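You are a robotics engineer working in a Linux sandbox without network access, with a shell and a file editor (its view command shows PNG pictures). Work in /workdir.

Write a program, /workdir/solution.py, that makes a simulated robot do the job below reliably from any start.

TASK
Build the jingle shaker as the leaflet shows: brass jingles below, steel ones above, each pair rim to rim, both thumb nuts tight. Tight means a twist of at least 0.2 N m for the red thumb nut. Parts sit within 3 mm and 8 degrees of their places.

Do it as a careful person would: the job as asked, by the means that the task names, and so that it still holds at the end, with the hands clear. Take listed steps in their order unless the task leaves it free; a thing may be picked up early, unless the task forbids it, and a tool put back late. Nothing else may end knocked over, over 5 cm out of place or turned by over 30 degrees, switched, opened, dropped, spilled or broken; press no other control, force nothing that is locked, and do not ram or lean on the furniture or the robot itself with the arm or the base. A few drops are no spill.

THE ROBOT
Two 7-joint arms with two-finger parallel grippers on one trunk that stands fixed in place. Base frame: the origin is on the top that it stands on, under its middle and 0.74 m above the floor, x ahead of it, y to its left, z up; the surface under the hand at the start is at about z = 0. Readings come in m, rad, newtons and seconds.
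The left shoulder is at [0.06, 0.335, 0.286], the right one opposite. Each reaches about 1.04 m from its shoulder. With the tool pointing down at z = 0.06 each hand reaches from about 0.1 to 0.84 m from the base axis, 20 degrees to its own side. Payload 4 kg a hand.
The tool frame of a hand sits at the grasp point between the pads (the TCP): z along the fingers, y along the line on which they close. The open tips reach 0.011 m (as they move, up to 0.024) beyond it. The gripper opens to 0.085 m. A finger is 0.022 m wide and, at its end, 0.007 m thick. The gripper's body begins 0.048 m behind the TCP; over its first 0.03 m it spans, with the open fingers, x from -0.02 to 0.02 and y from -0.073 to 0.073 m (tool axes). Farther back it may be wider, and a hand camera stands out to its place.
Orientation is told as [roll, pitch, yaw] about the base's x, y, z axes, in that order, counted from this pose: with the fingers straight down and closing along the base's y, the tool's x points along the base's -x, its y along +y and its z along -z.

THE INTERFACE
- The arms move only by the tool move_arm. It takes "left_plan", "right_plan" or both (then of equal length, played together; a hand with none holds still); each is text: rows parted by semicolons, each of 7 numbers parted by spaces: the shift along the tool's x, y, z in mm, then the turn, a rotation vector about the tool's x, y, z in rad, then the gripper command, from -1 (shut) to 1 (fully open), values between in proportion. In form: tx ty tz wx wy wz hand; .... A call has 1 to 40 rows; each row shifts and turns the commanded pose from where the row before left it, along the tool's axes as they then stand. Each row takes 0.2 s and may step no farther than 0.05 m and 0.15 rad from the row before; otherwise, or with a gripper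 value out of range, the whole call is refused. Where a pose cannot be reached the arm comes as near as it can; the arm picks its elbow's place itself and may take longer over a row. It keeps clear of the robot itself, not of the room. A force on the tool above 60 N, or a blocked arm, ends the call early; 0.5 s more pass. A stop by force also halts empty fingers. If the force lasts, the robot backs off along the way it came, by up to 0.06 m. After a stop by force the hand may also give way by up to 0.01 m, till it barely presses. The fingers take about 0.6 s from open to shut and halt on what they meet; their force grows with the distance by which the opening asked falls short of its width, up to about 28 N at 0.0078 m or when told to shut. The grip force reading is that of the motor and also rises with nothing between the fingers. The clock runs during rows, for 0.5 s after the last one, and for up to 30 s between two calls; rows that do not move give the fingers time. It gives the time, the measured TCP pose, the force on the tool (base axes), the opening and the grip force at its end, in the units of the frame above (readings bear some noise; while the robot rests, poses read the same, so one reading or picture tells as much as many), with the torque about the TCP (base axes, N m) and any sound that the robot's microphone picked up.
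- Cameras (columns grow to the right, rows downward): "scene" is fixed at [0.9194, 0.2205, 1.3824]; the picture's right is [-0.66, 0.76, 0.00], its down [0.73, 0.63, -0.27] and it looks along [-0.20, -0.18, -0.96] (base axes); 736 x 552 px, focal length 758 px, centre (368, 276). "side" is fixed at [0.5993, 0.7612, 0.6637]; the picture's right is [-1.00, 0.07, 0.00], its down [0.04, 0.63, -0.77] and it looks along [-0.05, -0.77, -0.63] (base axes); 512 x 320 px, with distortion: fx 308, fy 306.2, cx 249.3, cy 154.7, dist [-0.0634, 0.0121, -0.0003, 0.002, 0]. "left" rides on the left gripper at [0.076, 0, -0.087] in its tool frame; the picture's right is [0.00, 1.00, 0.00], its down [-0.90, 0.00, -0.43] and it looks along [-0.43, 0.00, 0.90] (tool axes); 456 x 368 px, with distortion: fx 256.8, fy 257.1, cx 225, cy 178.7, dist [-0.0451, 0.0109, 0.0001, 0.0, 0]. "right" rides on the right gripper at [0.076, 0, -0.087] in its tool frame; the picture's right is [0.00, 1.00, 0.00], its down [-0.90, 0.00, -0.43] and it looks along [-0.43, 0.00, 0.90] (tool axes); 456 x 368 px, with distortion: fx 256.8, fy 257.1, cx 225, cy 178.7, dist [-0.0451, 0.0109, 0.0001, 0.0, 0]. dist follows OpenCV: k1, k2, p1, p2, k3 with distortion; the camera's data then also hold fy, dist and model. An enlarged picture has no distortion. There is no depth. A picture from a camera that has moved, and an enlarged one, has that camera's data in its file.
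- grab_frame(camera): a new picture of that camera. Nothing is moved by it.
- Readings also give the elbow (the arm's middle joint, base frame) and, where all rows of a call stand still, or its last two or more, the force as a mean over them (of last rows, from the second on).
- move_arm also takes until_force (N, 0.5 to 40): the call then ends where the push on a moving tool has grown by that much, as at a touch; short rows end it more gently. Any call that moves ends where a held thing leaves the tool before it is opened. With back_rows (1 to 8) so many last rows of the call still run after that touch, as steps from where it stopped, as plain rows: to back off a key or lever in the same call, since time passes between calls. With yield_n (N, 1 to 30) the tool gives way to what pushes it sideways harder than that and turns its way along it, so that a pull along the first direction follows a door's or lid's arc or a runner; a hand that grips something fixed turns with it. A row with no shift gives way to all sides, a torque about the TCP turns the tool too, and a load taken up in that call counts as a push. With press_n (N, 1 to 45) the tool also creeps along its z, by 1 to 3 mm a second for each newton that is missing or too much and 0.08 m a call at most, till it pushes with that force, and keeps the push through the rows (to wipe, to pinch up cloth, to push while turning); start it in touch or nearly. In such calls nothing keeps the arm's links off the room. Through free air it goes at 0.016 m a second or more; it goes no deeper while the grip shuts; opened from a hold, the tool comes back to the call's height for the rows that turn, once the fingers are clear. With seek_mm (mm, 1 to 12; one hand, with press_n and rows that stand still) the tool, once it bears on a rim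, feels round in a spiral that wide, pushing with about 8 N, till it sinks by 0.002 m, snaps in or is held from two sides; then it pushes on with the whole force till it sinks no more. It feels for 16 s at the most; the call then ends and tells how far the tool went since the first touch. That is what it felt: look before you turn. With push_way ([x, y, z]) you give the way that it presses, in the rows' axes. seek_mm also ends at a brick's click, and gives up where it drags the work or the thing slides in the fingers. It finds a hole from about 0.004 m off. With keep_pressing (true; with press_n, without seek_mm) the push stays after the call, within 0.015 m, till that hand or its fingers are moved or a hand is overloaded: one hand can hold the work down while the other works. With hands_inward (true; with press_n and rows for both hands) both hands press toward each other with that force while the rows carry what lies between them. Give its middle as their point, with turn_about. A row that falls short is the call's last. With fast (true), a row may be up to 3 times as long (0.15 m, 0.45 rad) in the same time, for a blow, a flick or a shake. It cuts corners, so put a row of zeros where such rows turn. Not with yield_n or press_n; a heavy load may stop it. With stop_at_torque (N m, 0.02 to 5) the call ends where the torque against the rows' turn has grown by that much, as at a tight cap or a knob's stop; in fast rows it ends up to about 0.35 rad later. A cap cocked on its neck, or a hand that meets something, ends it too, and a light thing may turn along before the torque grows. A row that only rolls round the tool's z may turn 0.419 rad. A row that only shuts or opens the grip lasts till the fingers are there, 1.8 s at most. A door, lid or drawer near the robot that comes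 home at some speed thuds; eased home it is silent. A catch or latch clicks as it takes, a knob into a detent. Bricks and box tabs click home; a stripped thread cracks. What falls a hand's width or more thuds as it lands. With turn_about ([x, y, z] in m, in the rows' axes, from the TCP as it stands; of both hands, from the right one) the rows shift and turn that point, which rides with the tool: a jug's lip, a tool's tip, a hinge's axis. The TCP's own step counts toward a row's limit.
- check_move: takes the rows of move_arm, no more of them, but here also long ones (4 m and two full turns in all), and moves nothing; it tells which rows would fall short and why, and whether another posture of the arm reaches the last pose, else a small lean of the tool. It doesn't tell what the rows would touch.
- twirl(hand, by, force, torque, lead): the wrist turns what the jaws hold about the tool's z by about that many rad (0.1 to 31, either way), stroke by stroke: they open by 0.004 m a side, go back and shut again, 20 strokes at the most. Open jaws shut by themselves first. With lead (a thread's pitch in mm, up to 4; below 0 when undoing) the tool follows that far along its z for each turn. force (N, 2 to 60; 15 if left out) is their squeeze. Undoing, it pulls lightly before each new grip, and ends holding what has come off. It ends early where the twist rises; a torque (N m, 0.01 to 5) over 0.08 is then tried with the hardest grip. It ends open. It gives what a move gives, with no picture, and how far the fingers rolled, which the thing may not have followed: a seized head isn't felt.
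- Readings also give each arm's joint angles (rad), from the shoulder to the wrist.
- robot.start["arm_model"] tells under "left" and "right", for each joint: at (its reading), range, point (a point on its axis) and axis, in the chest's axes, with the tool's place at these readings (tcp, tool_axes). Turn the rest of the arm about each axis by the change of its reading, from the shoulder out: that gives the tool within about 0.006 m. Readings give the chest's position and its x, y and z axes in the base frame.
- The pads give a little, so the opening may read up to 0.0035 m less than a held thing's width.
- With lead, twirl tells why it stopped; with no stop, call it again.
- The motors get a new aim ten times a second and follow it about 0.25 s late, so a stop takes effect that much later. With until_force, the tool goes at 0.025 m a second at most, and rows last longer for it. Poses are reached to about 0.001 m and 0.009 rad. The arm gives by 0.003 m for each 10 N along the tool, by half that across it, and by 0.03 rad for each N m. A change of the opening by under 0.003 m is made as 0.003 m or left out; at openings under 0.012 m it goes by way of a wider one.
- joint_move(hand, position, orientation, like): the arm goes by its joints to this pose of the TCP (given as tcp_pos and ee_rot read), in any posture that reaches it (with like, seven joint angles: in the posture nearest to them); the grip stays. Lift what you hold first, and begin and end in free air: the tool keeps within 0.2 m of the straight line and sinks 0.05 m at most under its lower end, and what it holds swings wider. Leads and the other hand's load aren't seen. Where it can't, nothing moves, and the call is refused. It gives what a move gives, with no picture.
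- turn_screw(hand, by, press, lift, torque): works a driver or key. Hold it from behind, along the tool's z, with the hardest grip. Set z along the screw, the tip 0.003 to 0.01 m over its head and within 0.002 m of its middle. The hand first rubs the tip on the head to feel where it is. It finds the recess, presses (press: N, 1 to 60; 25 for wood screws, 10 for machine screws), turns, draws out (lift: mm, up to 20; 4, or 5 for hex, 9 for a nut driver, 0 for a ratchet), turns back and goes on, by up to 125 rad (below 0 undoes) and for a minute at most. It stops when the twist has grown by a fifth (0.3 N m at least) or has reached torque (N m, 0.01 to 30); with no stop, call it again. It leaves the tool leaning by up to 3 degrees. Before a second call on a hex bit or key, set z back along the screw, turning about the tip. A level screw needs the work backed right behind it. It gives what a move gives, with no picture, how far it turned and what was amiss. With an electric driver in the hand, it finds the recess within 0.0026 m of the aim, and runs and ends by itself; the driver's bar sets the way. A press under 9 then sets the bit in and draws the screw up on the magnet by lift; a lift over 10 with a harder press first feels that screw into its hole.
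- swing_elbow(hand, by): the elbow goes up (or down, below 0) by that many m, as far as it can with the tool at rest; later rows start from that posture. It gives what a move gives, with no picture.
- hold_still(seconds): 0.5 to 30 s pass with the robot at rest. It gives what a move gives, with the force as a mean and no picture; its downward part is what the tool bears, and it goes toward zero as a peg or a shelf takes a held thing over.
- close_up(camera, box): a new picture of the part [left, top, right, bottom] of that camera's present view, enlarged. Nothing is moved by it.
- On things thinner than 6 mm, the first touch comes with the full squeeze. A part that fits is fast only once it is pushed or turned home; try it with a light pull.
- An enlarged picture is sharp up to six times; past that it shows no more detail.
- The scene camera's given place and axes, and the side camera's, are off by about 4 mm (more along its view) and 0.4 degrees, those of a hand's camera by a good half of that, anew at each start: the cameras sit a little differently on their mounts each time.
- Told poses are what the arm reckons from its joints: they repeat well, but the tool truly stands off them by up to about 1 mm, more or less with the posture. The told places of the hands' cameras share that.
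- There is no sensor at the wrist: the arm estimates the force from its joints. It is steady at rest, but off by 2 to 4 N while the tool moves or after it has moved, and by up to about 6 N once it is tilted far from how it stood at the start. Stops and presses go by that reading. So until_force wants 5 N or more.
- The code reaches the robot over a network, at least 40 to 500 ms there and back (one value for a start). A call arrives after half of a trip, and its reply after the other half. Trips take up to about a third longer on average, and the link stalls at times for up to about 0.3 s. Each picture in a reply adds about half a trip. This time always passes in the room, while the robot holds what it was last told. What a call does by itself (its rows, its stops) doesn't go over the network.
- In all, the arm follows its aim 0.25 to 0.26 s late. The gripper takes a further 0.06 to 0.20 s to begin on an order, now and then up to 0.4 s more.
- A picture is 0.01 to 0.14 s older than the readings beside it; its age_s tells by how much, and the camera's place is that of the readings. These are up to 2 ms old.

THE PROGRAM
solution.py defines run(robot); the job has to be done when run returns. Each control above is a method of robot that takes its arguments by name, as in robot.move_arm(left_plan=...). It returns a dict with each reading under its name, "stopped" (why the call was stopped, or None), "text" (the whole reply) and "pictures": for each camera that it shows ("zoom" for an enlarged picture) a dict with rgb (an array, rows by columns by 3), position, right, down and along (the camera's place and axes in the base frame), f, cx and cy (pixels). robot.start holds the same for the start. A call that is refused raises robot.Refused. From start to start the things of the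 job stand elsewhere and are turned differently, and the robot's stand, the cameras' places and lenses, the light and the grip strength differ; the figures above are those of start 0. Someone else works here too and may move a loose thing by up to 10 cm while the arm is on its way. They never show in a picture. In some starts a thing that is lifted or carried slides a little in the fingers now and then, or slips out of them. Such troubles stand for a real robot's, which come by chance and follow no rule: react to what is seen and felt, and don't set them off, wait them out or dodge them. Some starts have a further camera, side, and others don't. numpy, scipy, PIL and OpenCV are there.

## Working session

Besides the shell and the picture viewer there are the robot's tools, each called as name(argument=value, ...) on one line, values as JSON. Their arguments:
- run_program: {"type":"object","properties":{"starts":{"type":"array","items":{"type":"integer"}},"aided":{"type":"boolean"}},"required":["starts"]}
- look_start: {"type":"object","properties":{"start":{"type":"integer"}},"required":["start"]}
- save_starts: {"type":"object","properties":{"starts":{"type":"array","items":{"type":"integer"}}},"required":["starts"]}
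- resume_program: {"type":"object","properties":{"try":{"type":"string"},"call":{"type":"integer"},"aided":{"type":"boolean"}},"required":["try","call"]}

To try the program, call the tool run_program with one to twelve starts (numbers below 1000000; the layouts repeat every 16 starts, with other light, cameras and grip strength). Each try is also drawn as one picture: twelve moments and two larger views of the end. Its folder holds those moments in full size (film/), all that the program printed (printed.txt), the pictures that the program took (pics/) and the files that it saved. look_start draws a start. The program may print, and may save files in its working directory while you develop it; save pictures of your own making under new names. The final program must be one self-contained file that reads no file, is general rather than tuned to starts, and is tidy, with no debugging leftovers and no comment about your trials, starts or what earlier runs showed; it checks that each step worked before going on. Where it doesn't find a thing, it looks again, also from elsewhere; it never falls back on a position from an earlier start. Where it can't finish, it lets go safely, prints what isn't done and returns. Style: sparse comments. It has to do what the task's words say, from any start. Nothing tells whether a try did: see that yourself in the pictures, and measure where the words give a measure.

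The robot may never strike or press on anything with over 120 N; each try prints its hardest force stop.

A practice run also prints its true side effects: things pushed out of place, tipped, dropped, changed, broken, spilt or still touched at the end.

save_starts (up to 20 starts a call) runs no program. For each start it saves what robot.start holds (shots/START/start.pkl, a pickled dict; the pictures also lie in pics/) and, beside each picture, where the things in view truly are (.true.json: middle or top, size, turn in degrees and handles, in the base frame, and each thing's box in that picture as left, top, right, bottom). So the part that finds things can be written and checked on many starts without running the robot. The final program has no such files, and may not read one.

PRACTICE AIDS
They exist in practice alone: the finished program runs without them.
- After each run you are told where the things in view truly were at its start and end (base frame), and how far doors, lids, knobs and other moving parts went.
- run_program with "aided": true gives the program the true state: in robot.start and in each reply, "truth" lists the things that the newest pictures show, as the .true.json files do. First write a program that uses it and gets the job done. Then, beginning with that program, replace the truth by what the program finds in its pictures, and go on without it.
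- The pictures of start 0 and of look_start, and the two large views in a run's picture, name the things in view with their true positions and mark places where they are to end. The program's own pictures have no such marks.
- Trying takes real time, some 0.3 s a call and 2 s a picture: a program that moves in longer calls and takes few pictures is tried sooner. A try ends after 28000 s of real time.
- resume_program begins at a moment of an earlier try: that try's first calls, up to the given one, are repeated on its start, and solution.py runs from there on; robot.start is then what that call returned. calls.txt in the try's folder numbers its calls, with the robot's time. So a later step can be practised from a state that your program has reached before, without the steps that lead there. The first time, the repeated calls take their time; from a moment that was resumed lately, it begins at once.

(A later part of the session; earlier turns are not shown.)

run_program(starts=[0,1,2,4,5,8,11,12])

```text
start 0: the program ran to its end; ended at 1140 s after 703 calls; force stops 0; side effects: none; picture: runs/017_start0/film.png
truly, at the start (base frame, m): shaker frame middle [0.533, -0.049, 0.051], turned -34.0 degrees; brass jingle middle [0.696, -0.418, 0.025], turned -178.0 degrees; brass jingle middle [0.693, -0.342, 0.025], turned -178.0 degrees; brass jingle middle [0.69, -0.266, 0.025], turned -178.0 degrees; brass jingle middle [0.62, -0.421, 0.021], turned -178.0 degrees; brass jingle middle [0.617, -0.345, 0.021], turned -178.0 degrees; brass jingle middle [0.614, -0.269, 0.021], turned -178.0 degrees; shaker spacer middle [0.548, 0.11, 0.013], turned 4.0 degrees; shaker spacer middle [0.622, 0.264, 0.022], turned -173.0 degrees; yellow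 shaker rail middle [0.506, 0.308, 0.026], turned -173.0 degrees; steel jingle middle [0.544, -0.424, 0.025], turned -178.0 degrees; steel jingle middle [0.541, -0.348, 0.025], turned -178.0 degrees; steel jingle middle [0.538, -0.272, 0.025], turned -178.0 degrees; steel jingle middle [0.468, -0.427, 0.021], turned -178.0 degrees; steel jingle middle [0.465, -0.351, 0.021], turned -178.0 degrees; steel jingle middle [0.462, -0.275, 0.021], turned -178.0 degrees
truly, at the end (base frame, m): shaker frame middle [0.536, -0.049, 0.051], turned -34.0 degrees; brass jingle middle [0.546, -0.055, 0.021], turned -172.0 degrees; brass jingle middle [0.499, -0.024, 0.021], turned 179.0 degrees; brass jingle middle [0.452, 0.006, 0.021], turned 178.0 degrees; brass jingle middle [0.545, -0.056, 0.026], turned 179.0 degrees; brass jingle middle [0.498, -0.025, 0.026], turned 179.0 degrees; brass jingle middle [0.452, 0.006, 0.026], turned 180.0 degrees; shaker spacer middle [0.409, 0.036, 0.031], turned 1.0 degrees; shaker spacer middle [0.409, 0.035, 0.067], turned -175.0 degrees; yellow shaker rail middle [0.498, -0.024, 0.049], turned 146.0 degrees; steel jingle middle [0.545, -0.056, 0.057], turned -176.0 degrees; steel jingle middle [0.499, -0.025, 0.057], turned 179.0 degrees; steel jingle middle [0.451, 0.006, 0.057], turned -177.0 degrees; steel jingle middle [0.546, -0.055, 0.062], turned 179.0 degrees; steel jingle middle [0.498, -0.024, 0.062], turned 179.0 degrees; steel jingle middle [0.452, 0.006, 0.062], turned 179.0 degrees
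[1.  0.5 0.2] [-2 -4 -3] F [-1.3  2.1  0.5] Tz 0.08 w 0.0269 28.1 q [ 0.   1.  -1.2  1.7  1.   1.2  0.5] ed 247 gap 83  
    l 1110.3 [0.4085 0.0348 0.1194] e [0.5 0.  0.3] [0 4 2] F [-0.5 -1.   0.1] Tz 0.03 w 0.0361 0.0 q [ 1.   0.6  0.5  1.8 -0.4  0.9 -0.7] ed 73 gap 71  
    l 1113.4 [0.4086 0.0348 0.1194] e [0.6 0.  0.3] [  4  -1 270] F [-1.   0.5  0.4] Tz -0.2 w 0.0263 28.2 q [ 0.1  0.8 -1.1  1.7  0.8  1.1  0.4] ed 201 gap 82 stopped in row 7 (left hand): the torque grew by the amount asked; the commanded pose is n 
    l 1115.5 [0.4081 0.0347 0.1187] e [ 0.1 -0.1  0.1] [1 3 9] F [0.9 1.8 2.1] Tz 0.02 w 0.0364 0.1 q [ 0.6  0.6 -0.1  1.7  0.1  0.8 -0.3] ed 21 gap 78  
    l 1119.4 [0.4083 0.0356 0.119 ] e [0.3 0.8 0.4] [ 0 -5 15] F [-0.9  0.8  0.8] Tz 0.29 w 0.0269 28.0 q [ 0.5  0.6 -0.3  1.7  0.2  0.8  0.3] ed 50 gap 79  
    l 1120.8 [0.4083 0.0356 0.1189] e [0.3 0.8 0.3] [ 0 -5 13] F [-0.9  1.2  0.9] Tz -0.02 w 0.0356 0.1 q [ 0.5  0.6 -0.3  1.7  0.2  0.8  0.3] ed 50 gap 79  
    l 1122.3 [0.4079 0.0357 0.1191] e [-0.1  0.9  0.5] [ 3  0 11] F [0.  0.6 0.1] Tz 0.04 w 0.0356 0.1 q [ 0.8  0.6  0.1  1.8 -0.1  0.8  0. ] ed 10 gap 77  
    l 1124.6 [0.4084 0.0354 0.1189] e [0.4 0.6 0.3] [ 1 -5 15] F [ 0.6  1.3 -0.4] Tz 0.12 w 0.0269 28.0 q [0.7 0.6 0.  1.8 0.  0.8 0.3] ed 3 gap 77  
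    l 1126.0 [0.4082 0.0352 0.1188] e [0.2 0.4 0.2] [ 1 -5 13] F [-0.8  0.5 -0.3] Tz -0.05 w 0.0361 0.1 q [0.7 0.6 0.  1.8 0.  0.8 0.3] ed 3 gap 77  
NOTE twists [0.31 0.17]
    l 1127.5 [0.4081 0.0353 0.1536] e [ 0.1  0.5 -0. ] [ 1 -5 13] F [-0.9  0.9 -0.9] Tz -0.07 w 0.0361 0.0 q [0.7 0.5 0.  1.7 0.  0.9 0.3] ed 3 gap 78  
  FIT nut #165 nut red score 0.76 [408.4  35.4 105.1] d [ 1.1  0.8 -6. ] tilt 0.4 
    r 1129.4 [ 0.6531 -0.1262  0.0273] e [ 0.8 -0.1  0.8] [-2 -3 -4] F [ 1.  -1.3  0.2] Tz -0.04 w 0.0375 0.0 q [ 0.3  1.  -0.1  1.1  0.1  1.  -1. ] ed 26 gap 91  
    r 1132.1 [ 0.6529 -0.1262  0.1404] e [ 0.6 -0.1  0.8] [ 0 -4 -4] F [ 0.9  0.4 -1.8] Tz -0.19 w 0.0375 0.0 q [ 0.3  0.9 -0.1  1.   0.1  1.2 -1. ] ed 22 gap 101  
  travel left [0.47 0.42 0.39] cost 0.0 1
    l 1137.4 [0.4721 0.4206 0.3899] e [ 2.1  0.6 -0.1] [-2  0 -6] F [-0.9  0.2  0.1] Tz 0.07 w 0.0361 0.0 q [ 0.1  0.3  0.4  1.3 -0.1  1.6  0.1] ed 31 gap 85  
  travel right [ 0.47 -0.42  0.39] cost 0.0 1
    r 1140.3 [ 0.4688 -0.4198  0.3901] e [-1.2  0.2  0.1] [-1 -3 -7] F [ 2.6  1.3 -0.5] Tz -0.2 w 0.0375 0.1 q [-0.3  0.3 -0.2  1.3  0.   1.6 -0. ] ed 16 gap 140  
The shaker is built and both nuts are tight.

start 1: the program ran to its end; ended at 1690 s after 827 calls; force stops 0; side effects: none; picture: runs/017_start1/film.png
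truly, at the start (base frame, m): shaker frame middle [0.494, -0.003, 0.051], turned -160.0 degrees; brass jingle middle [0.649, -0.476, 0.025], turned 172.0 degrees; brass jingle middle [0.66, -0.401, 0.025], turned 172.0 degrees; brass jingle middle [0.671, -0.326, 0.025], turned 172.0 degrees; brass jingle middle [0.574, -0.465, 0.021], turned 172.0 degrees; brass jingle middle [0.585, -0.39, 0.021], turned 172.0 degrees; brass jingle middle [0.596, -0.315, 0.021], turned 172.0 degrees; shaker spacer middle [0.604, 0.183, 0.022], turned 101.0 degrees; shaker spacer middle [0.667, 0.229, 0.022], turned 72.0 degrees; yellow shaker rail middle [0.512, 0.291, 0.026], turned -179.0 degrees; steel jingle middle [0.499, -0.455, 0.025], turned 172.0 degrees; steel jingle middle [0.51, -0.379, 0.025], turned 172.0 degrees; steel jingle middle [0.521, -0.304, 0.025], turned 172.0 degrees; steel jingle middle [0.424, -0.444, 0.021], turned 172.0 degrees; steel jingle middle [0.434, -0.369, 0.021], turned 172.0 degrees; steel jingle middle [0.445, -0.293, 0.021], turned 172.0 degrees
truly, at the end (base frame, m): shaker frame middle [0.496, -0.004, 0.051], turned -161.0 degrees; brass jingle middle [0.486, -0.008, 0.021], turned 173.0 degrees; brass jingle middle [0.539, 0.01, 0.021], turned 172.0 degrees; brass jingle middle [0.592, 0.028, 0.021], turned 174.0 degrees; brass jingle middle [0.487, -0.008, 0.026], turned -172.0 degrees; brass jingle middle [0.54, 0.01, 0.026], turned -179.0 degrees; brass jingle middle [0.592, 0.029, 0.026], turned 174.0 degrees; shaker spacer middle [0.436, -0.025, 0.031], turned 104.0 degrees; shaker spacer middle [0.641, 0.046, 0.067], turned -51.0 degrees; yellow shaker rail middle [0.539, 0.011, 0.049], turned -161.0 degrees; steel jingle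 middle [0.486, -0.008, 0.057], turned 176.0 degrees; steel jingle middle [0.539, 0.011, 0.057], turned 172.0 degrees; steel jingle middle [0.592, 0.029, 0.057], turned 175.0 degrees; steel jingle middle [0.487, -0.007, 0.062], turned -177.0 degrees; steel jingle middle [0.539, 0.011, 0.062], turned 175.0 degrees; steel jingle middle [0.592, 0.029, 0.062], turned 175.0 degrees
.0 q [ 0.7  1.   0.5  0.9 -0.5  1.3 -0.7] ed 69 gap 53  
    l 1658.5 [0.64   0.0479 0.1185] e [ 0.5  0.7 -0.4] [  5  -2 431] F [0.5 3.7 0.2] Tz -0.19 w 0.0267 35.9 q [ 0.2  1.1 -0.9  0.9  0.8  1.4  0.7] ed 123 gap 75 stopped in row 7 (left hand): the torque grew by the amount asked; the commanded pose is n 
    l 1660.8 [0.6389 0.0468 0.1185] e [-0.6 -0.4 -0.1] [ 5 -6  9] F [1.1 2.8 0.4] Tz -0.15 w 0.0365 0.1 q [ 0.4  1.  -0.   0.9  0.   1.2 -0.1] ed 10 gap 67  
    l 1663.8 [0.6397 0.0466 0.1189] e [ 0.2 -0.6  0.3] [  3  -3 376] F [ 2.6  3.7 -0.3] Tz -0.12 w 0.0267 35.9 q [ 0.4  1.  -0.1  0.9  0.1  1.3  0.2] ed 20 gap 68 stopped in row 6 (left hand): the torque grew by the amount asked; the commanded pose is n 
    l 1665.5 [0.6397 0.0466 0.1188] e [ 0.   0.  -0.1] [-1 -2  0] F [ 2.4  3.6 -1. ] Tz -0.05 w 0.0356 0.0 q [ 0.4  1.  -0.1  0.9  0.1  1.3  0.2] ed 20 gap 68  
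    l 1667.1 [0.6397 0.0465 0.1186] e [ 0.2 -0.7 -0. ] [ 3 -2  1] F [1.6 3.1 0.4] Tz -0.06 w 0.0356 0.2 q [ 0.4  1.  -0.1  0.9  0.1  1.3  0.1] ed 17 gap 67  
    l 1669.7 [0.6393 0.0469 0.1185] e [-0.2 -0.3 -0.1] [ 3 -4 41] F [ 1.   2.3 -0.6] Tz -0.22 w 0.0267 36.2 q [ 0.4  1.  -0.1  0.9  0.1  1.3  0.3] ed 24 gap 68 stopped in row 5 (left hand): the torque grew by the amount asked; the commanded pose is n 
    l 1671.5 [0.6393 0.047  0.1184] e [ 0.   0.1 -0.1] [-2 -2  9] F [ 0.5  2.3 -0.6] Tz -0.09 w 0.0351 0.0 q [ 0.4  1.  -0.1  0.9  0.1  1.3  0.3] ed 24 gap 68  
NOTE twists [0.34 0.34]
    l 1673.2 [0.6391 0.0475 0.1542] e [-0.2  0.6  0.7] [-1 -1  9] F [ 1.5  3.2 -1.4] Tz -0.16 w 0.0351 0.1 q [ 0.4  0.9 -0.1  0.9  0.1  1.3  0.3] ed 22 gap 69  
  FIT nut #187 nut red score 0.78 [640.7  45.7 105. ] d [ 1.4 -1.1 -6.1] tilt 0.4 
    r 1675.9 [ 0.3632 -0.0498  0.0269] e [0.3 0.4 0.4] [ 2 -7 -7] F [-4.4 -0.6  0.9] Tz 0.12 w 0.0375 0.0 q [ 0.4  0.7 -0.5  2.   0.6  0.6 -1. ] ed 98 gap 81  
    r 1679.0 [ 0.3627 -0.0502  0.1403] e [-0.2  0.   0.7] [ 2 -7 -6] F [-1.8 -1.   0.3] Tz 0.01 w 0.0375 0.0 q [ 0.3  0.5 -0.6  1.9  0.4  0.9 -0.8] ed 98 gap 90  
  travel left [0.47 0.42 0.39] cost 0.0 1
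    l 1685.6 [0.4701 0.4201 0.3895] e [ 0.1  0.1 -0.5] [ 2 -1 -4] F [1.4 2.8 0.1] Tz -0.12 w 0.0351 0.0 q [-0.1  0.3  0.1  1.3 -0.   1.6  0. ] ed 7 gap 92  
  travel right [ 0.47 -0.42  0.39] cost 0.0 1
    r 1689.7 [ 0.47   -0.4198  0.389 ] e [ 0.   0.2 -1. ] [-2  0  4] F [-2.9  0.2  1.6] Tz -0.06 w 0.0375 0.1 q [-0.6  0.3 -0.5  1.3  0.1  1.6 -0.1] ed 45 gap 99  
The shaker is built and both nuts are tight.

start 2: the program ran to its end; ended at 1491 s after 773 calls; force stops 0; side effects: none; picture: runs/017_start2/film.png
truly, at the start (base frame, m): shaker frame middle [0.488, -0.049, 0.051], turned 93.0 degrees; brass jingle middle [0.669, -0.439, 0.025], turned 179.0 degrees; brass jingle middle [0.67, -0.363, 0.025], turned 179.0 degrees; brass jingle middle [0.67, -0.287, 0.025], turned 179.0 degrees; brass jingle middle [0.593, -0.438, 0.021], turned 179.0 degrees; brass jingle middle [0.594, -0.362, 0.021], turned 179.0 degrees; brass jingle middle [0.594, -0.286, 0.021], turned 179.0 degrees; shaker spacer middle [0.648, 0.065, 0.013], turned 114.0 degrees; shaker spacer middle [0.7, 0.336, 0.01], turned 97.0 degrees; yellow shaker rail middle [0.521, 0.293, 0.026], turned -176.0 degrees; steel jingle middle [0.517, -0.437, 0.025], turned 179.0 degrees; steel jingle middle [0.518, -0.361, 0.025], turned 179.0 degrees; steel jingle middle [0.518, -0.285, 0.025], turned 179.0 degrees; steel jingle middle [0.441, -0.436, 0.021], turned 179.0 degrees; steel jingle middle [0.442, -0.36, 0.021], turned 179.0 degrees; steel jingle middle [0.442, -0.284, 0.021], turned 179.0 degrees
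truly, at the end (base frame, m): shaker frame middle [0.488, -0.05, 0.051], turned 94.0 degrees; brass jingle middle [0.487, -0.039, 0.021], turned -133.0 degrees; brass jingle middle [0.491, -0.094, 0.021], turned -132.0 degrees; brass jingle middle [0.494, -0.151, 0.021], turned 152.0 degrees; brass jingle middle [0.487, -0.039, 0.026], turned -148.0 degrees; brass jingle middle [0.49, -0.094, 0.026], turned 153.0 degrees; brass jingle middle [0.495, -0.151, 0.026], turned 153.0 degrees; shaker spacer middle [0.484, 0.014, 0.031], turned 104.0 degrees; shaker spacer middle [0.484, 0.013, 0.067], turned 5.0 degrees; yellow shaker rail middle [0.491, -0.095, 0.049], turned 94.0 degrees; steel jingle middle [0.486, -0.039, 0.057], turned 151.0 degrees; steel jingle middle [0.491, -0.096, 0.057], turned -135.0 degrees; steel jingle middle [0.494, -0.151, 0.057], turned 152.0 degrees; steel jingle middle [0.487, -0.039, 0.062], turned 166.0 degrees; steel jingle middle [0.491, -0.094, 0.062], turned -178.0 degrees; steel jingle middle [0.494, -0.151, 0.062], turned 152.0 degrees
ed 63 gap 146  
  travel left [0.56 0.05 0.34] cost 0.0 1
    l 1453.7 [0.5604 0.0502 0.34  ] e [0.4 0.2 0. ] [1 3 1] F [ 1.3 -0.7 -0.9] Tz 0.14 w 0.0564 0.1 q [ 0.8  0.4  0.5  1.3 -0.3  1.2  0.2] ed 52 gap 140  
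  travel left [0.42 0.12 0.34] cost 0.0 1
    l 1456.4 [0.4199 0.1205 0.3401] e [-0.1  0.5  0.1] [-4 -2 -1] F [ 2.6  0.1 -0.9] Tz 0.09 w 0.0564 0.1 q [ 0.9  0.3  0.5  1.5 -0.1  1.4  0.2] ed 39 gap 146  
  travel left [0.47 0.42 0.39] cost 0.0 1
    l 1459.6 [0.4702 0.4205 0.3895] e [ 0.2  0.5 -0.5] [-4 -1  3] F [2.1 0.3 0.9] Tz 0.11 w 0.0564 0.1 q [ 0.4  0.3  0.8  1.3 -0.2  1.6  0.2] ed 69 gap 148  
  travel right [ 0.47 -0.42  0.34] cost 0.0 1
    r 1461.1 [ 0.4701 -0.4201  0.34  ] e [ 0.1 -0.1  0. ] [-3 -3 -1] F [0.6 1.6 1.8] Tz -0.01 w 0.0356 0.1 q [-0.2  0.3 -0.   1.4  0.   1.4  0. ] ed 4 gap 80  
  travel right [ 0.62 -0.3   0.34] cost 0.0 1
    r 1464.4 [ 0.6201 -0.2994  0.3408] e [0.1 0.6 0.8] [4 0 4] F [0.4 1.4 1.5] Tz -0.35 w 0.0356 0.0 q [-0.1  0.3 -0.2  1.5  0.1  0.9 -0. ] ed 18 gap 79  
  travel right [ 0.56 -0.05  0.34] cost 0.0 1
    r 1467.5 [ 0.5601 -0.0499  0.3412] e [0.1 0.1 1.2] [ 5 -5  4] F [1.5 1.1 1.9] Tz -0.27 w 0.0356 0.0 q [ 0.3  0.4 -0.3  1.3  0.2  1.2 -0.1] ed 38 gap 75  
  travel right [ 0.42 -0.12  0.34] cost 0.0 1
    r 1470.2 [ 0.4201 -0.1196  0.3409] e [0.1 0.4 0.9] [ 4 -2  1] F [1.1 1.6 0.6] Tz -0.13 w 0.0356 0.0 q [ 0.3  0.3 -0.3  1.4  0.1  1.4 -0.1] ed 31 gap 78  
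  travel right [ 0.47 -0.42  0.39] cost 0.0 1
    r 1473.5 [ 0.4693 -0.4204  0.3902] e [-0.7 -0.4  0.2] [-2  4  0] F [ 0.4  0.6 -0.1] Tz -0.13 w 0.0356 0.0 q [-0.2  0.3  0.   1.3  0.   1.6  0. ] ed 2 gap 80  
survey True (0.8832152485847473, array([ 0.4975, -0.095 ,  0.    ]), 1.655) True
loose red 0.77 (0.363 0.252);
  travel left [0.3767 0.2466 0.147 ] cost 0.0 1
    l 1482.0 [0.3758 0.2467 0.1463] e [-0.9  0.1 -0.7] [ 0  0 -2] F [ 0.4  0.1 -0.3] Tz 0.02 w 0.0564 0.0 q [ 0.7  0.3  0.6  2.1 -0.2  0.8  0.4] ed 53 gap 151  
    l 1483.4 [0.3768 0.247  0.1472] e [0.1 0.4 0.2] [-1 -2  0] F [ 0.4 -0.4  0.1] Tz 0.02 w 0.0564 0.1 q [ 0.7  0.3  0.6  2.1 -0.2  0.8  0.4] ed 53 gap 151  
  FIT inspect #242 nut red score 0.47 [353.3 256.7  13.6] d [-16.7   4.5  -6.2] tilt 91.3 
Setback: no red nut is to be found
  travel left [0.47 0.42 0.39] cost 0.0 1
    l 1490.5 [0.4705 0.4198 0.3902] e [ 0.5 -0.2  0.2] [-2 -1  2] F [2.8 0.6 0.3] Tz 0.04 w 0.0564 0.1 q [ 0.4  0.3  0.8  1.3 -0.2  1.6  0.2] ed 69 gap 153  
Not done. Parts not put on: red nut. Nuts not tight: 2.

start 4: the program ran to its end; ended at 1390 s after 764 calls; force stops 0; side effects: none; picture: runs/017_start4/film.png
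truly, at the start (base frame, m): shaker frame middle [0.56, -0.084, 0.051], turned 3.0 degrees; brass jingle middle [0.673, -0.472, 0.025], turned 172.0 degrees; brass jingle middle [0.683, -0.396, 0.025], turned 172.0 degrees; brass jingle middle [0.694, -0.321, 0.025], turned 172.0 degrees; brass jingle middle [0.598, -0.461, 0.021], turned 172.0 degrees; brass jingle middle [0.608, -0.386, 0.021], turned 172.0 degrees; brass jingle middle [0.618, -0.311, 0.021], turned 172.0 degrees; shaker spacer middle [0.634, 0.039, 0.013], turned 140.0 degrees; shaker spacer middle [0.695, 0.193, 0.022], turned 97.0 degrees; yellow shaker rail middle [0.541, 0.29, 0.026], turned -179.0 degrees; steel jingle middle [0.523, -0.451, 0.025], turned 172.0 degrees; steel jingle middle [0.533, -0.376, 0.025], turned 172.0 degrees; steel jingle middle [0.543, -0.3, 0.025], turned 172.0 degrees; steel jingle middle [0.447, -0.441, 0.021], turned 172.0 degrees; steel jingle middle [0.458, -0.365, 0.021], turned 172.0 degrees; steel jingle middle [0.468, -0.29, 0.021], turned 172.0 degrees
truly, at the end (base frame, m): shaker frame middle [0.562, -0.086, 0.051], turned 1.0 degrees; brass jingle middle [0.573, -0.086, 0.021], turned 175.0 degrees; brass jingle middle [0.517, -0.087, 0.021], turned 173.0 degrees; brass jingle middle [0.461, -0.088, 0.021], turned 172.0 degrees; brass jingle middle [0.573, -0.087, 0.026], turned 174.0 degrees; brass jingle middle [0.517, -0.087, 0.026], turned 173.0 degrees; brass jingle middle [0.461, -0.089, 0.026], turned 171.0 degrees; shaker spacer middle [0.625, -0.085, 0.031], turned 141.0 degrees; shaker spacer middle [0.409, -0.09, 0.067], turned 98.0 degrees; yellow shaker rail middle [0.517, -0.088, 0.049], turned -179.0 degrees; steel jingle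 middle [0.574, -0.086, 0.057], turned 175.0 degrees; steel jingle middle [0.517, -0.088, 0.057], turned 172.0 degrees; steel jingle middle [0.461, -0.089, 0.057], turned 172.0 degrees; steel jingle middle [0.573, -0.086, 0.062], turned 175.0 degrees; steel jingle middle [0.516, -0.087, 0.062], turned 173.0 degrees; steel jingle middle [0.461, -0.088, 0.062], turned 173.0 degrees
1.9 [ 0.4693 -0.4196  0.3902] e [-0.7  0.4  0.2] [-4 -3  2] F [ 1.1  1.3 -0.1] Tz -0.03 w 0.0543 0.0 q [-0.8  0.4 -1.   1.3  0.3  1.6 -0.3] ed 94 gap 103  
survey False (0.902439534664154, array([ 0.52, -0.09,  0.  ]), 0.024999999999999998) True
loose
stances [(5.8, 'left', 'handle'), (6.6, 'left', 'handle'), (8.4, 'left', 'nut')]
  travel left [ 0.5265 -0.0983  0.2015] cost 0.0 1
    l 1363.0 [ 0.5269 -0.0988  0.2025] e [ 0.4 -0.5  1. ] [ 1 -1  1] F [ 0.4  0.8 -0.1] Tz -0.05 w 0.0562 0.0 q [ 0.5  0.8 -0.5  1.1  0.4  1.2 -0.2] ed 70 gap 105  
    l 1364.3 [ 0.5268 -0.0988  0.2024] e [ 0.3 -0.5  0.9] [ 1 -1  1] F [ 0.4  0.9 -0.2] Tz -0.08 w 0.0562 0.0 q [ 0.5  0.8 -0.5  1.1  0.4  1.2 -0.2] ed 70 gap 105  
  FIT sight_frame #180 frame None score 0.86 [516.6 -88.1  -0. ] d [ 0.2 -0.  -0. ] tilt 0.0 yaw 1.37
stances [(5.8, 'left', 'handle'), (6.6, 'left', 'handle'), (8.4, 'left', 'nut')]
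  travel left [0.47 0.42 0.39] cost 0.0 1
    l 1368.7 [0.4701 0.4203 0.3897] e [ 0.1  0.3 -0.3] [-4  1  3] F [ 0.1  0.2 -0.6] Tz -0.05 w 0.0562 0.2 q [-0.4  0.3 -0.2  1.3  0.1  1.6 -0. ] ed 19 gap 125  
  travel right [ 0.698  -0.0838  0.0568] cost 0.0 1
    r 1372.6 [ 0.6969 -0.0836  0.0563] e [-1.1  0.2 -0.5] [-3 -1 -4] F [ 1.6 -0.1  0.2] Tz -0.01 w 0.0543 0.1 q [ 0.1  1.1 -0.7  1.1  0.8  1.  -0.8] ed 110 gap 60  
    r 1373.8 [ 0.6982 -0.0834  0.0565] e [ 0.2  0.4 -0.3] [-2  1 -5] F [ 0.9  0.5 -1. ] Tz -0.02 w 0.0543 0.1 q [ 0.1  1.1 -0.7  1.1  0.8  1.  -0.8] ed 109 gap 60  
    r 1375.0 [ 0.6972 -0.0835  0.0447] e [-0.8  0.3 -0.1] [-2  1 -5] F [ 0.7 -0.1  1. ] Tz 0.08 w 0.0543 0.0 q [ 0.1  1.1 -0.6  1.1  0.8  1.  -0.8] ed 108 gap 59  
    r 1377.0 [ 0.6976 -0.0832  0.0332] e [-0.4  0.6  6.4] [2 4 6] F [-4.  -1.6 10.2] Tz 0.13 w 0.0543 0.0 q [ 0.1  1.1 -0.7  1.1  0.8  1.  -0.8] ed 114 gap 58  
Setback: the fingers met something at the handle
    r 1382.2 [ 0.6971 -0.0835  0.1318] e [-0.5 -0.4 -6.9] [-4 -7 -3] F [ 1.7  0.  -0.5] Tz -0.02 w 0.0543 0.0 q [ 0.1  1.  -0.7  1.   0.7  1.2 -0.7] ed 106 gap 67  
Setback: the right arm did not get where it was sent
    r 1386.1 [ 0.6969 -0.0842  0.1382] e [-0.1 -0.7 -0.5] [0 0 0] F [ 1.1 -0.3 -1.6] Tz -0.02 w 0.0543 0.1 q [ 0.1  1.  -0.7  1.   0.8  1.2 -0.8] ed 109 gap 67  
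  travel right [ 0.47 -0.42  0.39] cost 0.0 1
    r 1389.5 [ 0.4698 -0.4204  0.3893] e [-0.2 -0.4 -0.7] [ 6  3 -1] F [ 0.8 -0.3  0. ] Tz 0.07 w 0.0543 0.1 q [-0.8  0.4 -1.   1.3  0.3  1.6 -0.3] ed 97 gap 105  
Not done. Parts not put on: none. Nuts not tight: 1.

start 5: the program ran to its end; ended at 1091 s after 713 calls; force stops 0; side effects: none; picture: runs/017_start5/film.png
truly, at the start (base frame, m): shaker frame middle [0.477, -0.148, 0.051], turned -175.0 degrees; brass jingle middle [0.641, -0.471, 0.025], turned 172.0 degrees; brass jingle middle [0.651, -0.395, 0.025], turned 172.0 degrees; brass jingle middle [0.662, -0.32, 0.025], turned 172.0 degrees; brass jingle middle [0.566, -0.46, 0.021], turned 172.0 degrees; brass jingle middle [0.576, -0.385, 0.021], turned 172.0 degrees; brass jingle middle [0.587, -0.31, 0.021], turned 172.0 degrees; shaker spacer middle [0.555, 0.161, 0.022], turned -62.0 degrees; shaker spacer middle [0.66, 0.231, 0.022], turned 179.0 degrees; yellow shaker rail middle [0.55, 0.289, 0.026], turned 179.0 degrees; steel jingle middle [0.49, -0.45, 0.025], turned 172.0 degrees; steel jingle middle [0.501, -0.374, 0.025], turned 172.0 degrees; steel jingle middle [0.511, -0.299, 0.025], turned 172.0 degrees; steel jingle middle [0.415, -0.439, 0.021], turned 172.0 degrees; steel jingle middle [0.426, -0.364, 0.021], turned 172.0 degrees; steel jingle middle [0.436, -0.289, 0.021], turned 172.0 degrees
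truly, at the end (base frame, m): shaker frame middle [0.478, -0.146, 0.051], turned -177.0 degrees; brass jingle middle [0.466, -0.147, 0.021], turned 174.0 degrees; brass jingle middle [0.523, -0.144, 0.021], turned 172.0 degrees; brass jingle middle [0.579, -0.141, 0.021], turned 174.0 degrees; brass jingle middle [0.467, -0.146, 0.026], turned -180.0 degrees; brass jingle middle [0.523, -0.143, 0.026], turned 180.0 degrees; brass jingle middle [0.578, -0.14, 0.026], turned 174.0 degrees; shaker spacer middle [0.415, -0.15, 0.031], turned -60.0 degrees; shaker spacer middle [0.415, -0.15, 0.067], turned -177.0 degrees; yellow shaker rail middle [0.523, -0.144, 0.049], turned -177.0 degrees; steel jingle middle [0.467, -0.146, 0.057], turned 176.0 degrees; steel jingle middle [0.523, -0.143, 0.057], turned 169.0 degrees; steel jingle middle [0.579, -0.141, 0.057], turned 173.0 degrees; steel jingle middle [0.467, -0.146, 0.062], turned 176.0 degrees; steel jingle middle [0.523, -0.145, 0.062], turned -171.0 degrees; steel jingle middle [0.579, -0.141, 0.062], turned 174.0 degrees
  
    r 1059.8 [ 0.6304 -0.1369  0.1181] e [-0.4 -0.2 -0.5] [ 5  1 -1] F [-1.   0.8  1.3] Tz -0.09 w 0.036 0.1 q [-0.1  1.  -0.9  1.1  0.8  1.3 -0.6] ed 150 gap 123  
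    r 1061.0 [ 0.6305 -0.1377  0.1184] e [-0.3 -1.  -0.2] [7 2 0] F [ 0.2  1.1 -0.6] Tz -0.15 w 0.036 0.0 q [-0.1  1.1 -1.2  1.1  1.   1.4 -0.3] ed 195 gap 124  
    r 1065.0 [ 0.6299 -0.1373  0.1178] e [-0.9 -0.6 -0.8] [7 1 6] F [-0.6  0.  -0.4] Tz -0.04 w 0.0268 23.0 q [-0.1  1.1 -1.1  1.1  0.9  1.4 -0.8] ed 182 gap 124  
    r 1066.5 [ 0.63   -0.1373  0.1178] e [-0.8 -0.6 -0.8] [ 7 -1 -3] F [-0.5 -0.6 -1.2] Tz -0.18 w 0.036 0.1 q [-0.1  1.1 -1.1  1.1  0.9  1.4 -0.8] ed 181 gap 124  
    r 1067.8 [ 0.6308 -0.1372  0.1185] e [-0.  -0.5 -0.1] [6 3 2] F [-0.8  2.4 -1.2] Tz -0.16 w 0.036 0.0 q [-0.1  1.2 -1.2  1.1  1.   1.4 -0.5] ed 196 gap 124  
    r 1069.2 [ 0.6305 -0.1372  0.1186] e [-0.3 -0.5 -0. ] [7 2 7] F [ 0.1  0.4 -1.9] Tz 0.06 w 0.0268 22.5 q [-0.1  1.1 -1.2  1.1  1.   1.4 -0.6] ed 192 gap 124  
    r 1070.5 [ 0.6305 -0.1372  0.1186] e [-0.3 -0.5 -0. ] [ 7  2 -2] F [ 1.   0.3 -2.7] Tz -0.18 w 0.036 0.1 q [-0.1  1.1 -1.2  1.1  1.   1.4 -0.6] ed 191 gap 124  
NOTE twists [0.14 0.15 0.12 0.19 0.18 0.14 0.24]
    r 1071.9 [ 0.6301 -0.1371  0.1535] e [-0.7 -0.4 -0.1] [ 7  2 -2] F [-1.1  0.7 -4.1] Tz -0.38 w 0.036 0.1 q [-0.1  1.1 -1.2  1.1  1.   1.5 -0.6] ed 187 gap 124  
  FIT nut #164 nut red score 0.80 [ 630.7 -137.2  105.3] d [-1.  -2.4 -3. ] tilt 0.8 
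    l 1073.5 [ 0.3348 -0.1551  0.0269] e [-1.3  0.2  0.1] [ 2  1 -6] F [-0.3  0.6 -1.4] Tz -0.08 w 0.0376 0.0 q [ 1.4  0.9  0.4  1.5 -0.2  0.7 -1.1] ed 68 gap 46  
    l 1076.1 [ 0.3345 -0.1553  0.1417] e [-1.6 -0.   0.4] [ 2  1 -6] F [ 1.2  0.7 -1.8] Tz -0.13 w 0.0376 0.1 q [ 1.4  0.7  0.4  1.4 -0.1  0.9 -1.1] ed 62 gap 56  
  travel left [0.47 0.42 0.39] cost 0.0 1
    l 1082.2 [0.4696 0.4197 0.3917] e [-0.4 -0.3  1.7] [-2 -2 -2] F [-0.7 -1.1 -0.7] Tz -0.09 w 0.0376 0.0 q [ 0.3  0.3  0.8  1.3 -0.2  1.6  0.2] ed 63 gap 68  
  travel right [ 0.47 -0.42  0.39] cost 0.0 1
    r 1084.7 [ 0.4703 -0.4194  0.3911] e [0.3 0.6 1.1] [-2  0  4] F [-1.3  0.5 -1.2] Tz -0.25 w 0.036 0.0 q [-1.   0.6 -1.5  1.3  0.6  1.8 -0.6] ed 189 gap 135  {'the right upper arm leant on something, up to 11 N': ''}
  travel right [ 0.47 -0.42  0.39] cost 0.0 1
    r 1090.9 [ 0.4696 -0.4209  0.3894] e [-0.4 -0.9 -0.6] [ 4 -5 -2] F [-0.4  1.7 -0.9] Tz -0.17 w 0.036 0.1 q [-0.2  0.2  0.1  1.3 -0.   1.6  0. ] ed 5 gap 127  
The shaker is built and both nuts are tight.

start 8: the program ran to its end; ended at 1304 s after 746 calls; force stops 0; side effects: none; picture: runs/017_start8/film.png
truly, at the start (base frame, m): shaker frame middle [0.534, -0.028, 0.051], turned -15.0 degrees; brass jingle middle [0.706, -0.35, 0.025], turned -178.0 degrees; brass jingle middle [0.703, -0.274, 0.025], turned -178.0 degrees; brass jingle middle [0.7, -0.198, 0.025], turned -178.0 degrees; brass jingle middle [0.63, -0.353, 0.021], turned -178.0 degrees; brass jingle middle [0.627, -0.277, 0.021], turned -178.0 degrees; brass jingle middle [0.624, -0.201, 0.021], turned -178.0 degrees; shaker spacer middle [0.526, 0.184, 0.01], turned -174.0 degrees; shaker spacer middle [0.628, 0.286, 0.022],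 turned -175.0 degrees; yellow shaker rail middle [0.514, 0.334, 0.026], turned -175.0 degrees; steel jingle middle [0.554, -0.356, 0.025], turned -178.0 degrees; steel jingle middle [0.551, -0.28, 0.025], turned -178.0 degrees; steel jingle middle [0.548, -0.204, 0.025], turned -178.0 degrees; steel jingle middle [0.478, -0.359, 0.021], turned -178.0 degrees; steel jingle middle [0.475, -0.283, 0.021], turned -178.0 degrees; steel jingle middle [0.472, -0.207, 0.021], turned -178.0 degrees
truly, at the end (base frame, m): shaker frame middle [0.537, -0.025, 0.051], turned -16.0 degrees; brass jingle middle [0.548, -0.028, 0.021], turned -178.0 degrees; brass jingle middle [0.494, -0.013, 0.021], turned -178.0 degrees; brass jingle middle [0.44, 0.002, 0.021], turned -178.0 degrees; brass jingle middle [0.548, -0.027, 0.026], turned -178.0 degrees; brass jingle middle [0.494, -0.012, 0.026], turned -178.0 degrees; brass jingle middle [0.441, 0.003, 0.026], turned -177.0 degrees; shaker spacer middle [0.39, 0.016, 0.031], turned 151.0 degrees; shaker spacer middle [0.598, -0.041, 0.067], turned -175.0 degrees; yellow shaker rail middle [0.493, -0.013, 0.049], turned 164.0 degrees; steel jingle middle [0.548, -0.028, 0.057], turned -172.0 degrees; steel jingle middle [0.494, -0.013, 0.057], turned -178.0 degrees; steel jingle middle [0.441, 0.003, 0.057], turned -178.0 degrees; steel jingle middle [0.547, -0.027, 0.062], turned -179.0 degrees; steel jingle middle [0.495, -0.012, 0.062], turned -178.0 degrees; steel jingle middle [0.44, 0.003, 0.062], turned -178.0 degrees
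ed pose is n 
    l 1271.2 [0.3896 0.0173 0.1183] e [ 0.2  0.7 -0.3] [ 7 -1 15] F [0.1 0.4 0. ] Tz 0.09 w 0.0363 0.1 q [ 1.1  0.6  0.5  1.8 -0.3  0.9 -0. ] ed 69 gap 70  
    l 1275.6 [0.3895 0.0171 0.1183] e [ 0.1  0.5 -0.3] [ 4 -4 19] F [-0.6  0.2 -1.4] Tz 0.16 w 0.0265 30.0 q [ 0.9  0.6  0.3  1.8 -0.2  0.8  0.5] ed 35 gap 72  
    l 1277.3 [0.3895 0.0171 0.1183] e [ 0.1  0.5 -0.3] [ 4 -4 10] F [ 0.1 -0.1 -2.7] Tz -0.01 w 0.0355 0.0 q [ 0.9  0.6  0.3  1.8 -0.2  0.8  0.5] ed 35 gap 72  
    l 1278.9 [0.389  0.0175 0.1186] e [-0.4  0.9 -0. ] [ 2 -4 11] F [-1.6  0.1 -2.9] Tz 0.19 w 0.0355 0.1 q [ 1.1  0.6  0.4  1.8 -0.3  0.9  0.2] ed 65 gap 71  
    l 1281.9 [0.3892 0.0177 0.1184] e [-0.2  1.1 -0.2] [ 1 -4 21] F [ 0.6  1.1 -0.3] Tz 0.37 w 0.0269 29.4 q [ 1.   0.6  0.4  1.8 -0.2  0.8  0.4] ed 50 gap 71  
    l 1283.6 [0.3892 0.0177 0.1183] e [-0.2  1.1 -0.3] [ 1 -5 11] F [ 0.8  1.1 -0.2] Tz 0.18 w 0.0359 0.1 q [ 1.   0.6  0.4  1.8 -0.2  0.8  0.4] ed 50 gap 71  
    l 1285.0 [0.3892 0.0177 0.1188] e [-0.2  1.1  0.2] [ 2 -4 12] F [ 0.1 -0.2 -2.1] Tz 0.09 w 0.0359 0.1 q [ 1.1  0.6  0.5  1.8 -0.3  0.9  0.2] ed 68 gap 70  
    l 1287.1 [0.3895 0.0174 0.1188] e [0.1 0.8 0.2] [-1 -3 20] F [-1.1  0.   0.2] Tz 0.37 w 0.0269 29.8 q [ 1.   0.6  0.4  1.8 -0.3  0.8  0.4] ed 58 gap 71  
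    l 1288.6 [0.3895 0.0173 0.1187] e [0.1 0.7 0.1] [ 7 -1  9] F [ 0.  -0.3  0. ] Tz 0.13 w 0.0359 0.2 q [ 1.   0.6  0.4  1.8 -0.3  0.9  0.4] ed 58 gap 71  
NOTE twists [0.17 0.19 0.24]
    l 1290.2 [0.3887 0.0171 0.1544] e [-0.7  0.5  0.8] [ 7 -1  9] F [ 1.2  1.  -3. ] Tz 0.03 w 0.0359 0.0 q [ 1.   0.5  0.4  1.7 -0.2  0.9  0.3] ed 55 gap 74  
  FIT nut #172 nut red score 0.73 [389.8  17.7 105. ] d [ 0.4  2.1 -0.4] tilt 0.4 
    r 1292.3 [ 0.6717 -0.0625  0.0265] e [-0.   0.4 -0. ] [ 0  2 -3] F [-2.4  1.6  0.7] Tz 0.15 w 0.0374 0.1 q [ 0.4  1.1 -0.1  0.9  0.1  1.2 -0.7] ed 15 gap 85  
    r 1295.0 [ 0.6715 -0.0625  0.1403] e [-0.2  0.4  0.7] [ 0  2 -3] F [-0.3 -0.5  0.4] Tz 0.06 w 0.0374 0.0 q [ 0.4  1.  -0.1  0.7  0.1  1.4 -0.7] ed 13 gap 89  
  travel left [0.47 0.42 0.39] cost 0.0 1
    l 1300.8 [0.469  0.422  0.3884] e [-1.   2.  -1.6] [-3 -1  3] F [ 0.2  0.4 -1.2] Tz 0.03 w 0.0359 0.0 q [ 0.4  0.3  0.9  1.3 -0.2  1.6  0.3] ed 75 gap 83  
  travel right [ 0.47 -0.42  0.39] cost 0.0 1
    r 1304.1 [ 0.4706 -0.4203  0.3897] e [ 0.6 -0.3 -0.3] [ 0  0 -1] F [0.1 1.5 0.4] Tz 0.08 w 0.0374 0.1 q [-0.2  0.3 -0.   1.3  0.   1.6  0. ] ed 5 gap 113  
The shaker is built and both nuts are tight.

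start 11: the program ran to its end; ended at 952 s after 624 calls; force stops 9, the hardest at 92 N; side effects: sh rail green is still touched; sh nut is still touched; picture: runs/017_start11/film.png
truly, at the start (base frame, m): shaker frame middle [0.553, -0.064, 0.051], turned -7.0 degrees; brass jingle middle [0.669, -0.432, 0.025], turned -173.0 degrees; brass jingle middle [0.66, -0.357, 0.025], turned -173.0 degrees; brass jingle middle [0.651, -0.281, 0.025], turned -173.0 degrees; brass jingle middle [0.593, -0.441, 0.021], turned -173.0 degrees; brass jingle middle [0.584, -0.366, 0.021], turned -173.0 degrees; brass jingle middle [0.575, -0.29, 0.021], turned -173.0 degrees; shaker spacer middle [0.628, 0.003, 0.013], turned -98.0 degrees; shaker spacer middle [0.699, 0.184, 0.022], turned -72.0 degrees; yellow shaker rail middle [0.556, 0.253, 0.026], turned 177.0 degrees; steel jingle middle [0.518, -0.45, 0.025], turned -173.0 degrees; steel jingle middle [0.509, -0.375, 0.025], turned -173.0 degrees; steel jingle middle [0.5, -0.299, 0.025], turned -173.0 degrees; steel jingle middle [0.442, -0.459, 0.021], turned -173.0 degrees; steel jingle middle [0.433, -0.384, 0.021], turned -173.0 degrees; steel jingle middle [0.424, -0.308, 0.021], turned -173.0 degrees
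truly, at the end (base frame, m): shaker frame middle [0.385, 0.068, 0.051], turned -31.0 degrees; brass jingle middle [0.396, 0.062, 0.021], turned 171.0 degrees; brass jingle middle [0.346, 0.092, 0.021], turned -180.0 degrees; brass jingle middle [0.298, 0.12, 0.021], turned 167.0 degrees; brass jingle middle [0.395, 0.062, 0.026], turned 171.0 degrees; brass jingle middle [0.346, 0.091, 0.026], turned 148.0 degrees; brass jingle middle [0.298, 0.12, 0.026], turned 170.0 degrees; shaker spacer middle [0.254, 0.147, 0.031], turned -132.0 degrees; shaker spacer middle [0.439, 0.036, 0.067], turned -101.0 degrees; yellow shaker rail middle [0.346, 0.091, 0.049], turned 149.0 degrees; steel jingle middle [0.395, 0.063, 0.057], turned 171.0 degrees; steel jingle middle [0.346, 0.09, 0.057], turned 170.0 degrees; steel jingle middle [0.298, 0.12, 0.057], turned 170.0 degrees; steel jingle middle [0.394, 0.062, 0.062], turned -146.0 degrees; steel jingle middle [0.346, 0.09, 0.062], turned 171.0 degrees; steel jingle middle [0.298, 0.119, 0.062], turned 155.0 degrees
l 922.9 [0.4551 0.0423 0.1139] e [ 1.8  3.  56.2] [ 6 18 -4] F [-1.7  3.3  1.8] Tz -0.16 w 0.0263 30.3 q [ 0.4  0.8 -0.2  1.3 -0.1  1.2 -0.8] ed 40 gap 122 stopped in row 5 (left hand): the force on the tool passed its limit at 82 N (the readings 
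Setback: stopped in row 5 (left hand): the force on the tool passed its limit at 82 N (the readings are from after the stop); the commanded pose is now the measured one
    l 925.4 [0.4552 0.0416 0.1523] e [ 0.1 -0.2 -1.2] [-6 -7  1] F [-0.7 -0.5 -5.4] Tz -0.32 w 0.0263 30.6 q [ 0.4  0.8 -0.2  1.3 -0.1  1.3 -0.8] ed 38 gap 124  
  travel left [0.4533 0.0393 0.0577] cost 0.0 1
    l 929.9 [0.4552 0.0393 0.1131] e [ 1.9  0.  55.4] [-1 23 -9] F [-0.9  1.8 -0.2] Tz -0.12 w 0.0263 30.6 q [ 0.4  0.8 -0.2  1.3 -0.1  1.2 -0.8] ed 39 gap 122 stopped in row 5 (left hand): the force on the tool passed its limit at 88 N (the readings 
Setback: stopped in row 5 (left hand): the force on the tool passed its limit at 88 N (the readings are from after the stop); the commanded pose is now the measured one
    l 932.7 [0.4546 0.0396 0.1524] e [-0.5  0.5 -1.1] [-5 -6  1] F [-1.1  0.7 -6.5] Tz -0.08 w 0.0266 30.7 q [ 0.4  0.8 -0.2  1.3 -0.1  1.3 -0.8] ed 38 gap 124  
  travel left [0.4533 0.0393 0.0577] cost 0.0 1
    l 937.2 [0.4544 0.0392 0.1123] e [ 1.1 -0.1 54.6] [ -2  27 -10] F [-0.8  1.8  1.6] Tz -0.01 w 0.0263 30.6 q [ 0.4  0.8 -0.2  1.3 -0.1  1.3 -0.8] ed 38 gap 122 stopped in row 5 (left hand): the force on the tool passed its limit at 89 N (the readings 
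    l 939.7 [0.454  0.0391 0.1531] e [-0.4 -0.1 -0.4] [ -7 -13   1] F [-1.5  0.9 -6.6] Tz -0.01 w 0.0266 30.5 q [ 0.4  0.8 -0.2  1.3 -0.1  1.3 -0.8] ed 36 gap 124  
  travel left [0.4533 0.0393 0.0577] cost 0.0 1
    l 944.2 [0.4553 0.0399 0.112 ] e [ 2.   0.6 54.3] [  1  30 -10] F [-0.8  2.3  0.9] Tz -0.05 w 0.0263 30.4 q [ 0.4  0.8 -0.2  1.3 -0.1  1.3 -0.8] ed 36 gap 121 stopped in row 5 (left hand): the force on the tool passed its limit at 85 N (the readings 
    l 946.8 [0.4546 0.0395 0.1528] e [-0.7 -0.3 -0.8] [-4 -9  2] F [-1.4  1.8 -5.4] Tz -0.02 w 0.0266 30.6 q [ 0.4  0.8 -0.2  1.3 -0.1  1.3 -0.8] ed 34 gap 123  
  travel left [0.4533 0.0393 0.0577] cost 0.0 1
    l 951.6 [0.4542 0.0393 0.1118] e [ 0.9  0.  54.1] [ -1  30 -12] F [-1.5  2.6  2.7] Tz 0.1 w 0.0263 30.5 q [ 0.4  0.8 -0.2  1.3 -0.1  1.3 -0.8] ed 35 gap 121 stopped in row 5 (left hand): the force on the tool passed its limit at 86 N (the readings 
Not done. Parts not put on: red nut. Nuts not tight: 2.

start 12: the program ran to its end; ended at 1101 s after 757 calls; force stops 0; side effects: none; picture: runs/017_start12/film.png
truly, at the start (base frame, m): shaker frame middle [0.457, -0.162, 0.051], turned 173.0 degrees; brass jingle middle [0.628, -0.417, 0.025], turned -177.0 degrees; brass jingle middle [0.624, -0.341, 0.025], turned -177.0 degrees; brass jingle middle [0.62, -0.265, 0.025], turned -177.0 degrees; brass jingle middle [0.552, -0.421, 0.021], turned -177.0 degrees; brass jingle middle [0.548, -0.345, 0.021], turned -177.0 degrees; brass jingle middle [0.544, -0.269, 0.021], turned -177.0 degrees; shaker spacer middle [0.63, 0.082, 0.013], turned 132.0 degrees; shaker spacer middle [0.698, 0.187, 0.013], turned -171.0 degrees; yellow shaker rail middle [0.523, 0.297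, 0.026], turned 178.0 degrees; steel jingle middle [0.476, -0.425, 0.025], turned -177.0 degrees; steel jingle middle [0.472, -0.349, 0.025], turned -177.0 degrees; steel jingle middle [0.468, -0.273, 0.025], turned -177.0 degrees; steel jingle middle [0.4, -0.428, 0.021], turned -177.0 degrees; steel jingle middle [0.396, -0.353, 0.021], turned -177.0 degrees; steel jingle middle [0.392, -0.277, 0.021], turned -177.0 degrees
truly, at the end (base frame, m): shaker frame middle [0.459, -0.162, 0.051], turned 173.0 degrees; brass jingle middle [0.449, -0.161, 0.021], turned -175.0 degrees; brass jingle middle [0.503, -0.168, 0.021], turned 177.0 degrees; brass jingle middle [0.559, -0.175, 0.021], turned 174.0 degrees; brass jingle middle [0.448, -0.161, 0.026], turned 177.0 degrees; brass jingle middle [0.503, -0.168, 0.026], turned 177.0 degrees; brass jingle middle [0.558, -0.175, 0.026], turned -174.0 degrees; shaker spacer middle [0.396, -0.155, 0.031], turned 126.0 degrees; shaker spacer middle [0.61, -0.181, 0.067], turned -177.0 degrees; yellow shaker rail middle [0.503, -0.168, 0.049], turned 173.0 degrees; steel jingle middle [0.449, -0.161, 0.057], turned -170.0 degrees; steel jingle middle [0.504, -0.168, 0.057], turned 177.0 degrees; steel jingle middle [0.559, -0.175, 0.057], turned 176.0 degrees; steel jingle middle [0.448, -0.162, 0.062], turned 176.0 degrees; steel jingle middle [0.503, -0.168, 0.062], turned 176.0 degrees; steel jingle middle [0.559, -0.174, 0.062], turned 176.0 degrees
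 travel left [0.56 0.05 0.34] cost 0.0 1
    l 1071.9 [0.5604 0.0493 0.3402] e [ 0.4 -0.7  0.2] [ 1 -3 -2] F [-0.9 -0.3 -1. ] Tz 0.22 w 0.0561 0.1 q [ 1.   0.5  0.8  1.3 -0.4  1.2  0.3] ed 87 gap 94  
  travel left [0.42 0.12 0.34] cost 0.0 1
    l 1073.6 [0.4196 0.1204 0.3399] e [-0.4  0.4 -0.1] [-2 -3  1] F [ 2.6  1.1 -1.2] Tz 0.09 w 0.0561 0.1 q [ 1.1  0.3  0.8  1.5 -0.2  1.5  0.2] ed 70 gap 101  
  travel left [0.47 0.42 0.39] cost 0.0 1
    l 1075.8 [0.4696 0.4204 0.3896] e [-0.4  0.4 -0.4] [-3  1  3] F [ 1.6  2.  -0.7] Tz 0.08 w 0.0561 0.0 q [ 0.5  0.4  1.1  1.3 -0.3  1.6  0.3] ed 101 gap 102  
  travel right [ 0.47 -0.42  0.34] cost 0.0 1
    r 1077.0 [ 0.4705 -0.4196  0.3401] e [0.5 0.4 0.1] [-1 -3 -1] F [0.2 0.2 0.1] Tz 0.16 w 0.0356 0.0 q [-0.2  0.3  0.1  1.5 -0.   1.4  0. ] ed 4 gap 75  
  travel right [ 0.62 -0.3   0.34] cost 0.0 1
    r 1079.2 [ 0.6204 -0.2996  0.3407] e [0.4 0.4 0.7] [ 5 -2 -3] F [ 0.  -1.8  1.3] Tz 0.16 w 0.0356 0.1 q [ 0.   0.3 -0.   1.5 -0.   0.9  0. ] ed 5 gap 74  
  travel right [ 0.56 -0.05  0.34] cost 0.0 1
    r 1081.4 [ 0.5596 -0.05    0.3403] e [-0.4  0.   0.3] [0 1 2] F [-0.8 -0.4  0.2] Tz 0.02 w 0.0356 0.1 q [ 0.4  0.4 -0.2  1.3  0.1  1.2 -0.1] ed 23 gap 70  
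  travel right [ 0.42 -0.12  0.34] cost 0.0 1
    r 1083.0 [ 0.4202 -0.1207  0.3402] e [ 0.2 -0.7  0.2] [ 7 -4  4] F [ 1.5 -0.1  0. ] Tz 0.0 w 0.0356 0.1 q [ 0.4  0.3 -0.2  1.5  0.1  1.4 -0. ] ed 20 gap 73  
  travel right [ 0.47 -0.42  0.39] cost 0.0 1
    r 1085.3 [ 0.47   -0.4211  0.3901] e [ 0.  -1.1  0.1] [ 4 -3  0] F [-0.2 -0.5 -0.5] Tz 0.05 w 0.0356 0.0 q [-0.1  0.3  0.1  1.3 -0.   1.6  0.1] ed 8 gap 75  
survey True (0.7715411186218262, array([ 0.505, -0.16 ,  0.   ]), 3.05) True
loose red 0.72 (0.358 0.267);
  travel left [0.3717 0.2616 0.147 ] cost 0.0 1
    l 1094.5 [0.3721 0.2613 0.1464] e [ 0.4 -0.3 -0.6] [ 1 -4  6] F [ 1.7  2.4 -1.4] Tz 0.08 w 0.0561 0.1 q [ 0.9  0.3  0.9  2.2 -0.4  0.8  0.6] ed 86 gap 101  
    l 1095.5 [0.3724 0.2613 0.1473] e [ 0.7 -0.3  0.3] [ 1 -4 -4] F [ 1.7  2.  -1.8] Tz 0.03 w 0.0561 0.1 q [ 0.9  0.3  0.8  2.2 -0.4  0.8  0.6] ed 85 gap 101  
  FIT inspect #241 nut red score 0.49 [351.8 268.6  12. ] d [-13.2   2.1  -7.9] tilt 91.1 
Setback: no red nut is to be found
  travel left [0.47 0.42 0.39] cost 0.0 1
    l 1101.2 [0.4691 0.4208 0.3889] e [-0.9  0.8 -1.1] [-1  3  7] F [ 0.5  0.4 -1.6] Tz 0.05 w 0.0561 0.0 q [ 0.5  0.4  1.1  1.3 -0.3  1.6  0.3] ed 100 gap 102  
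Not done. Parts not put on: red nut. Nuts not tight: 2.
```

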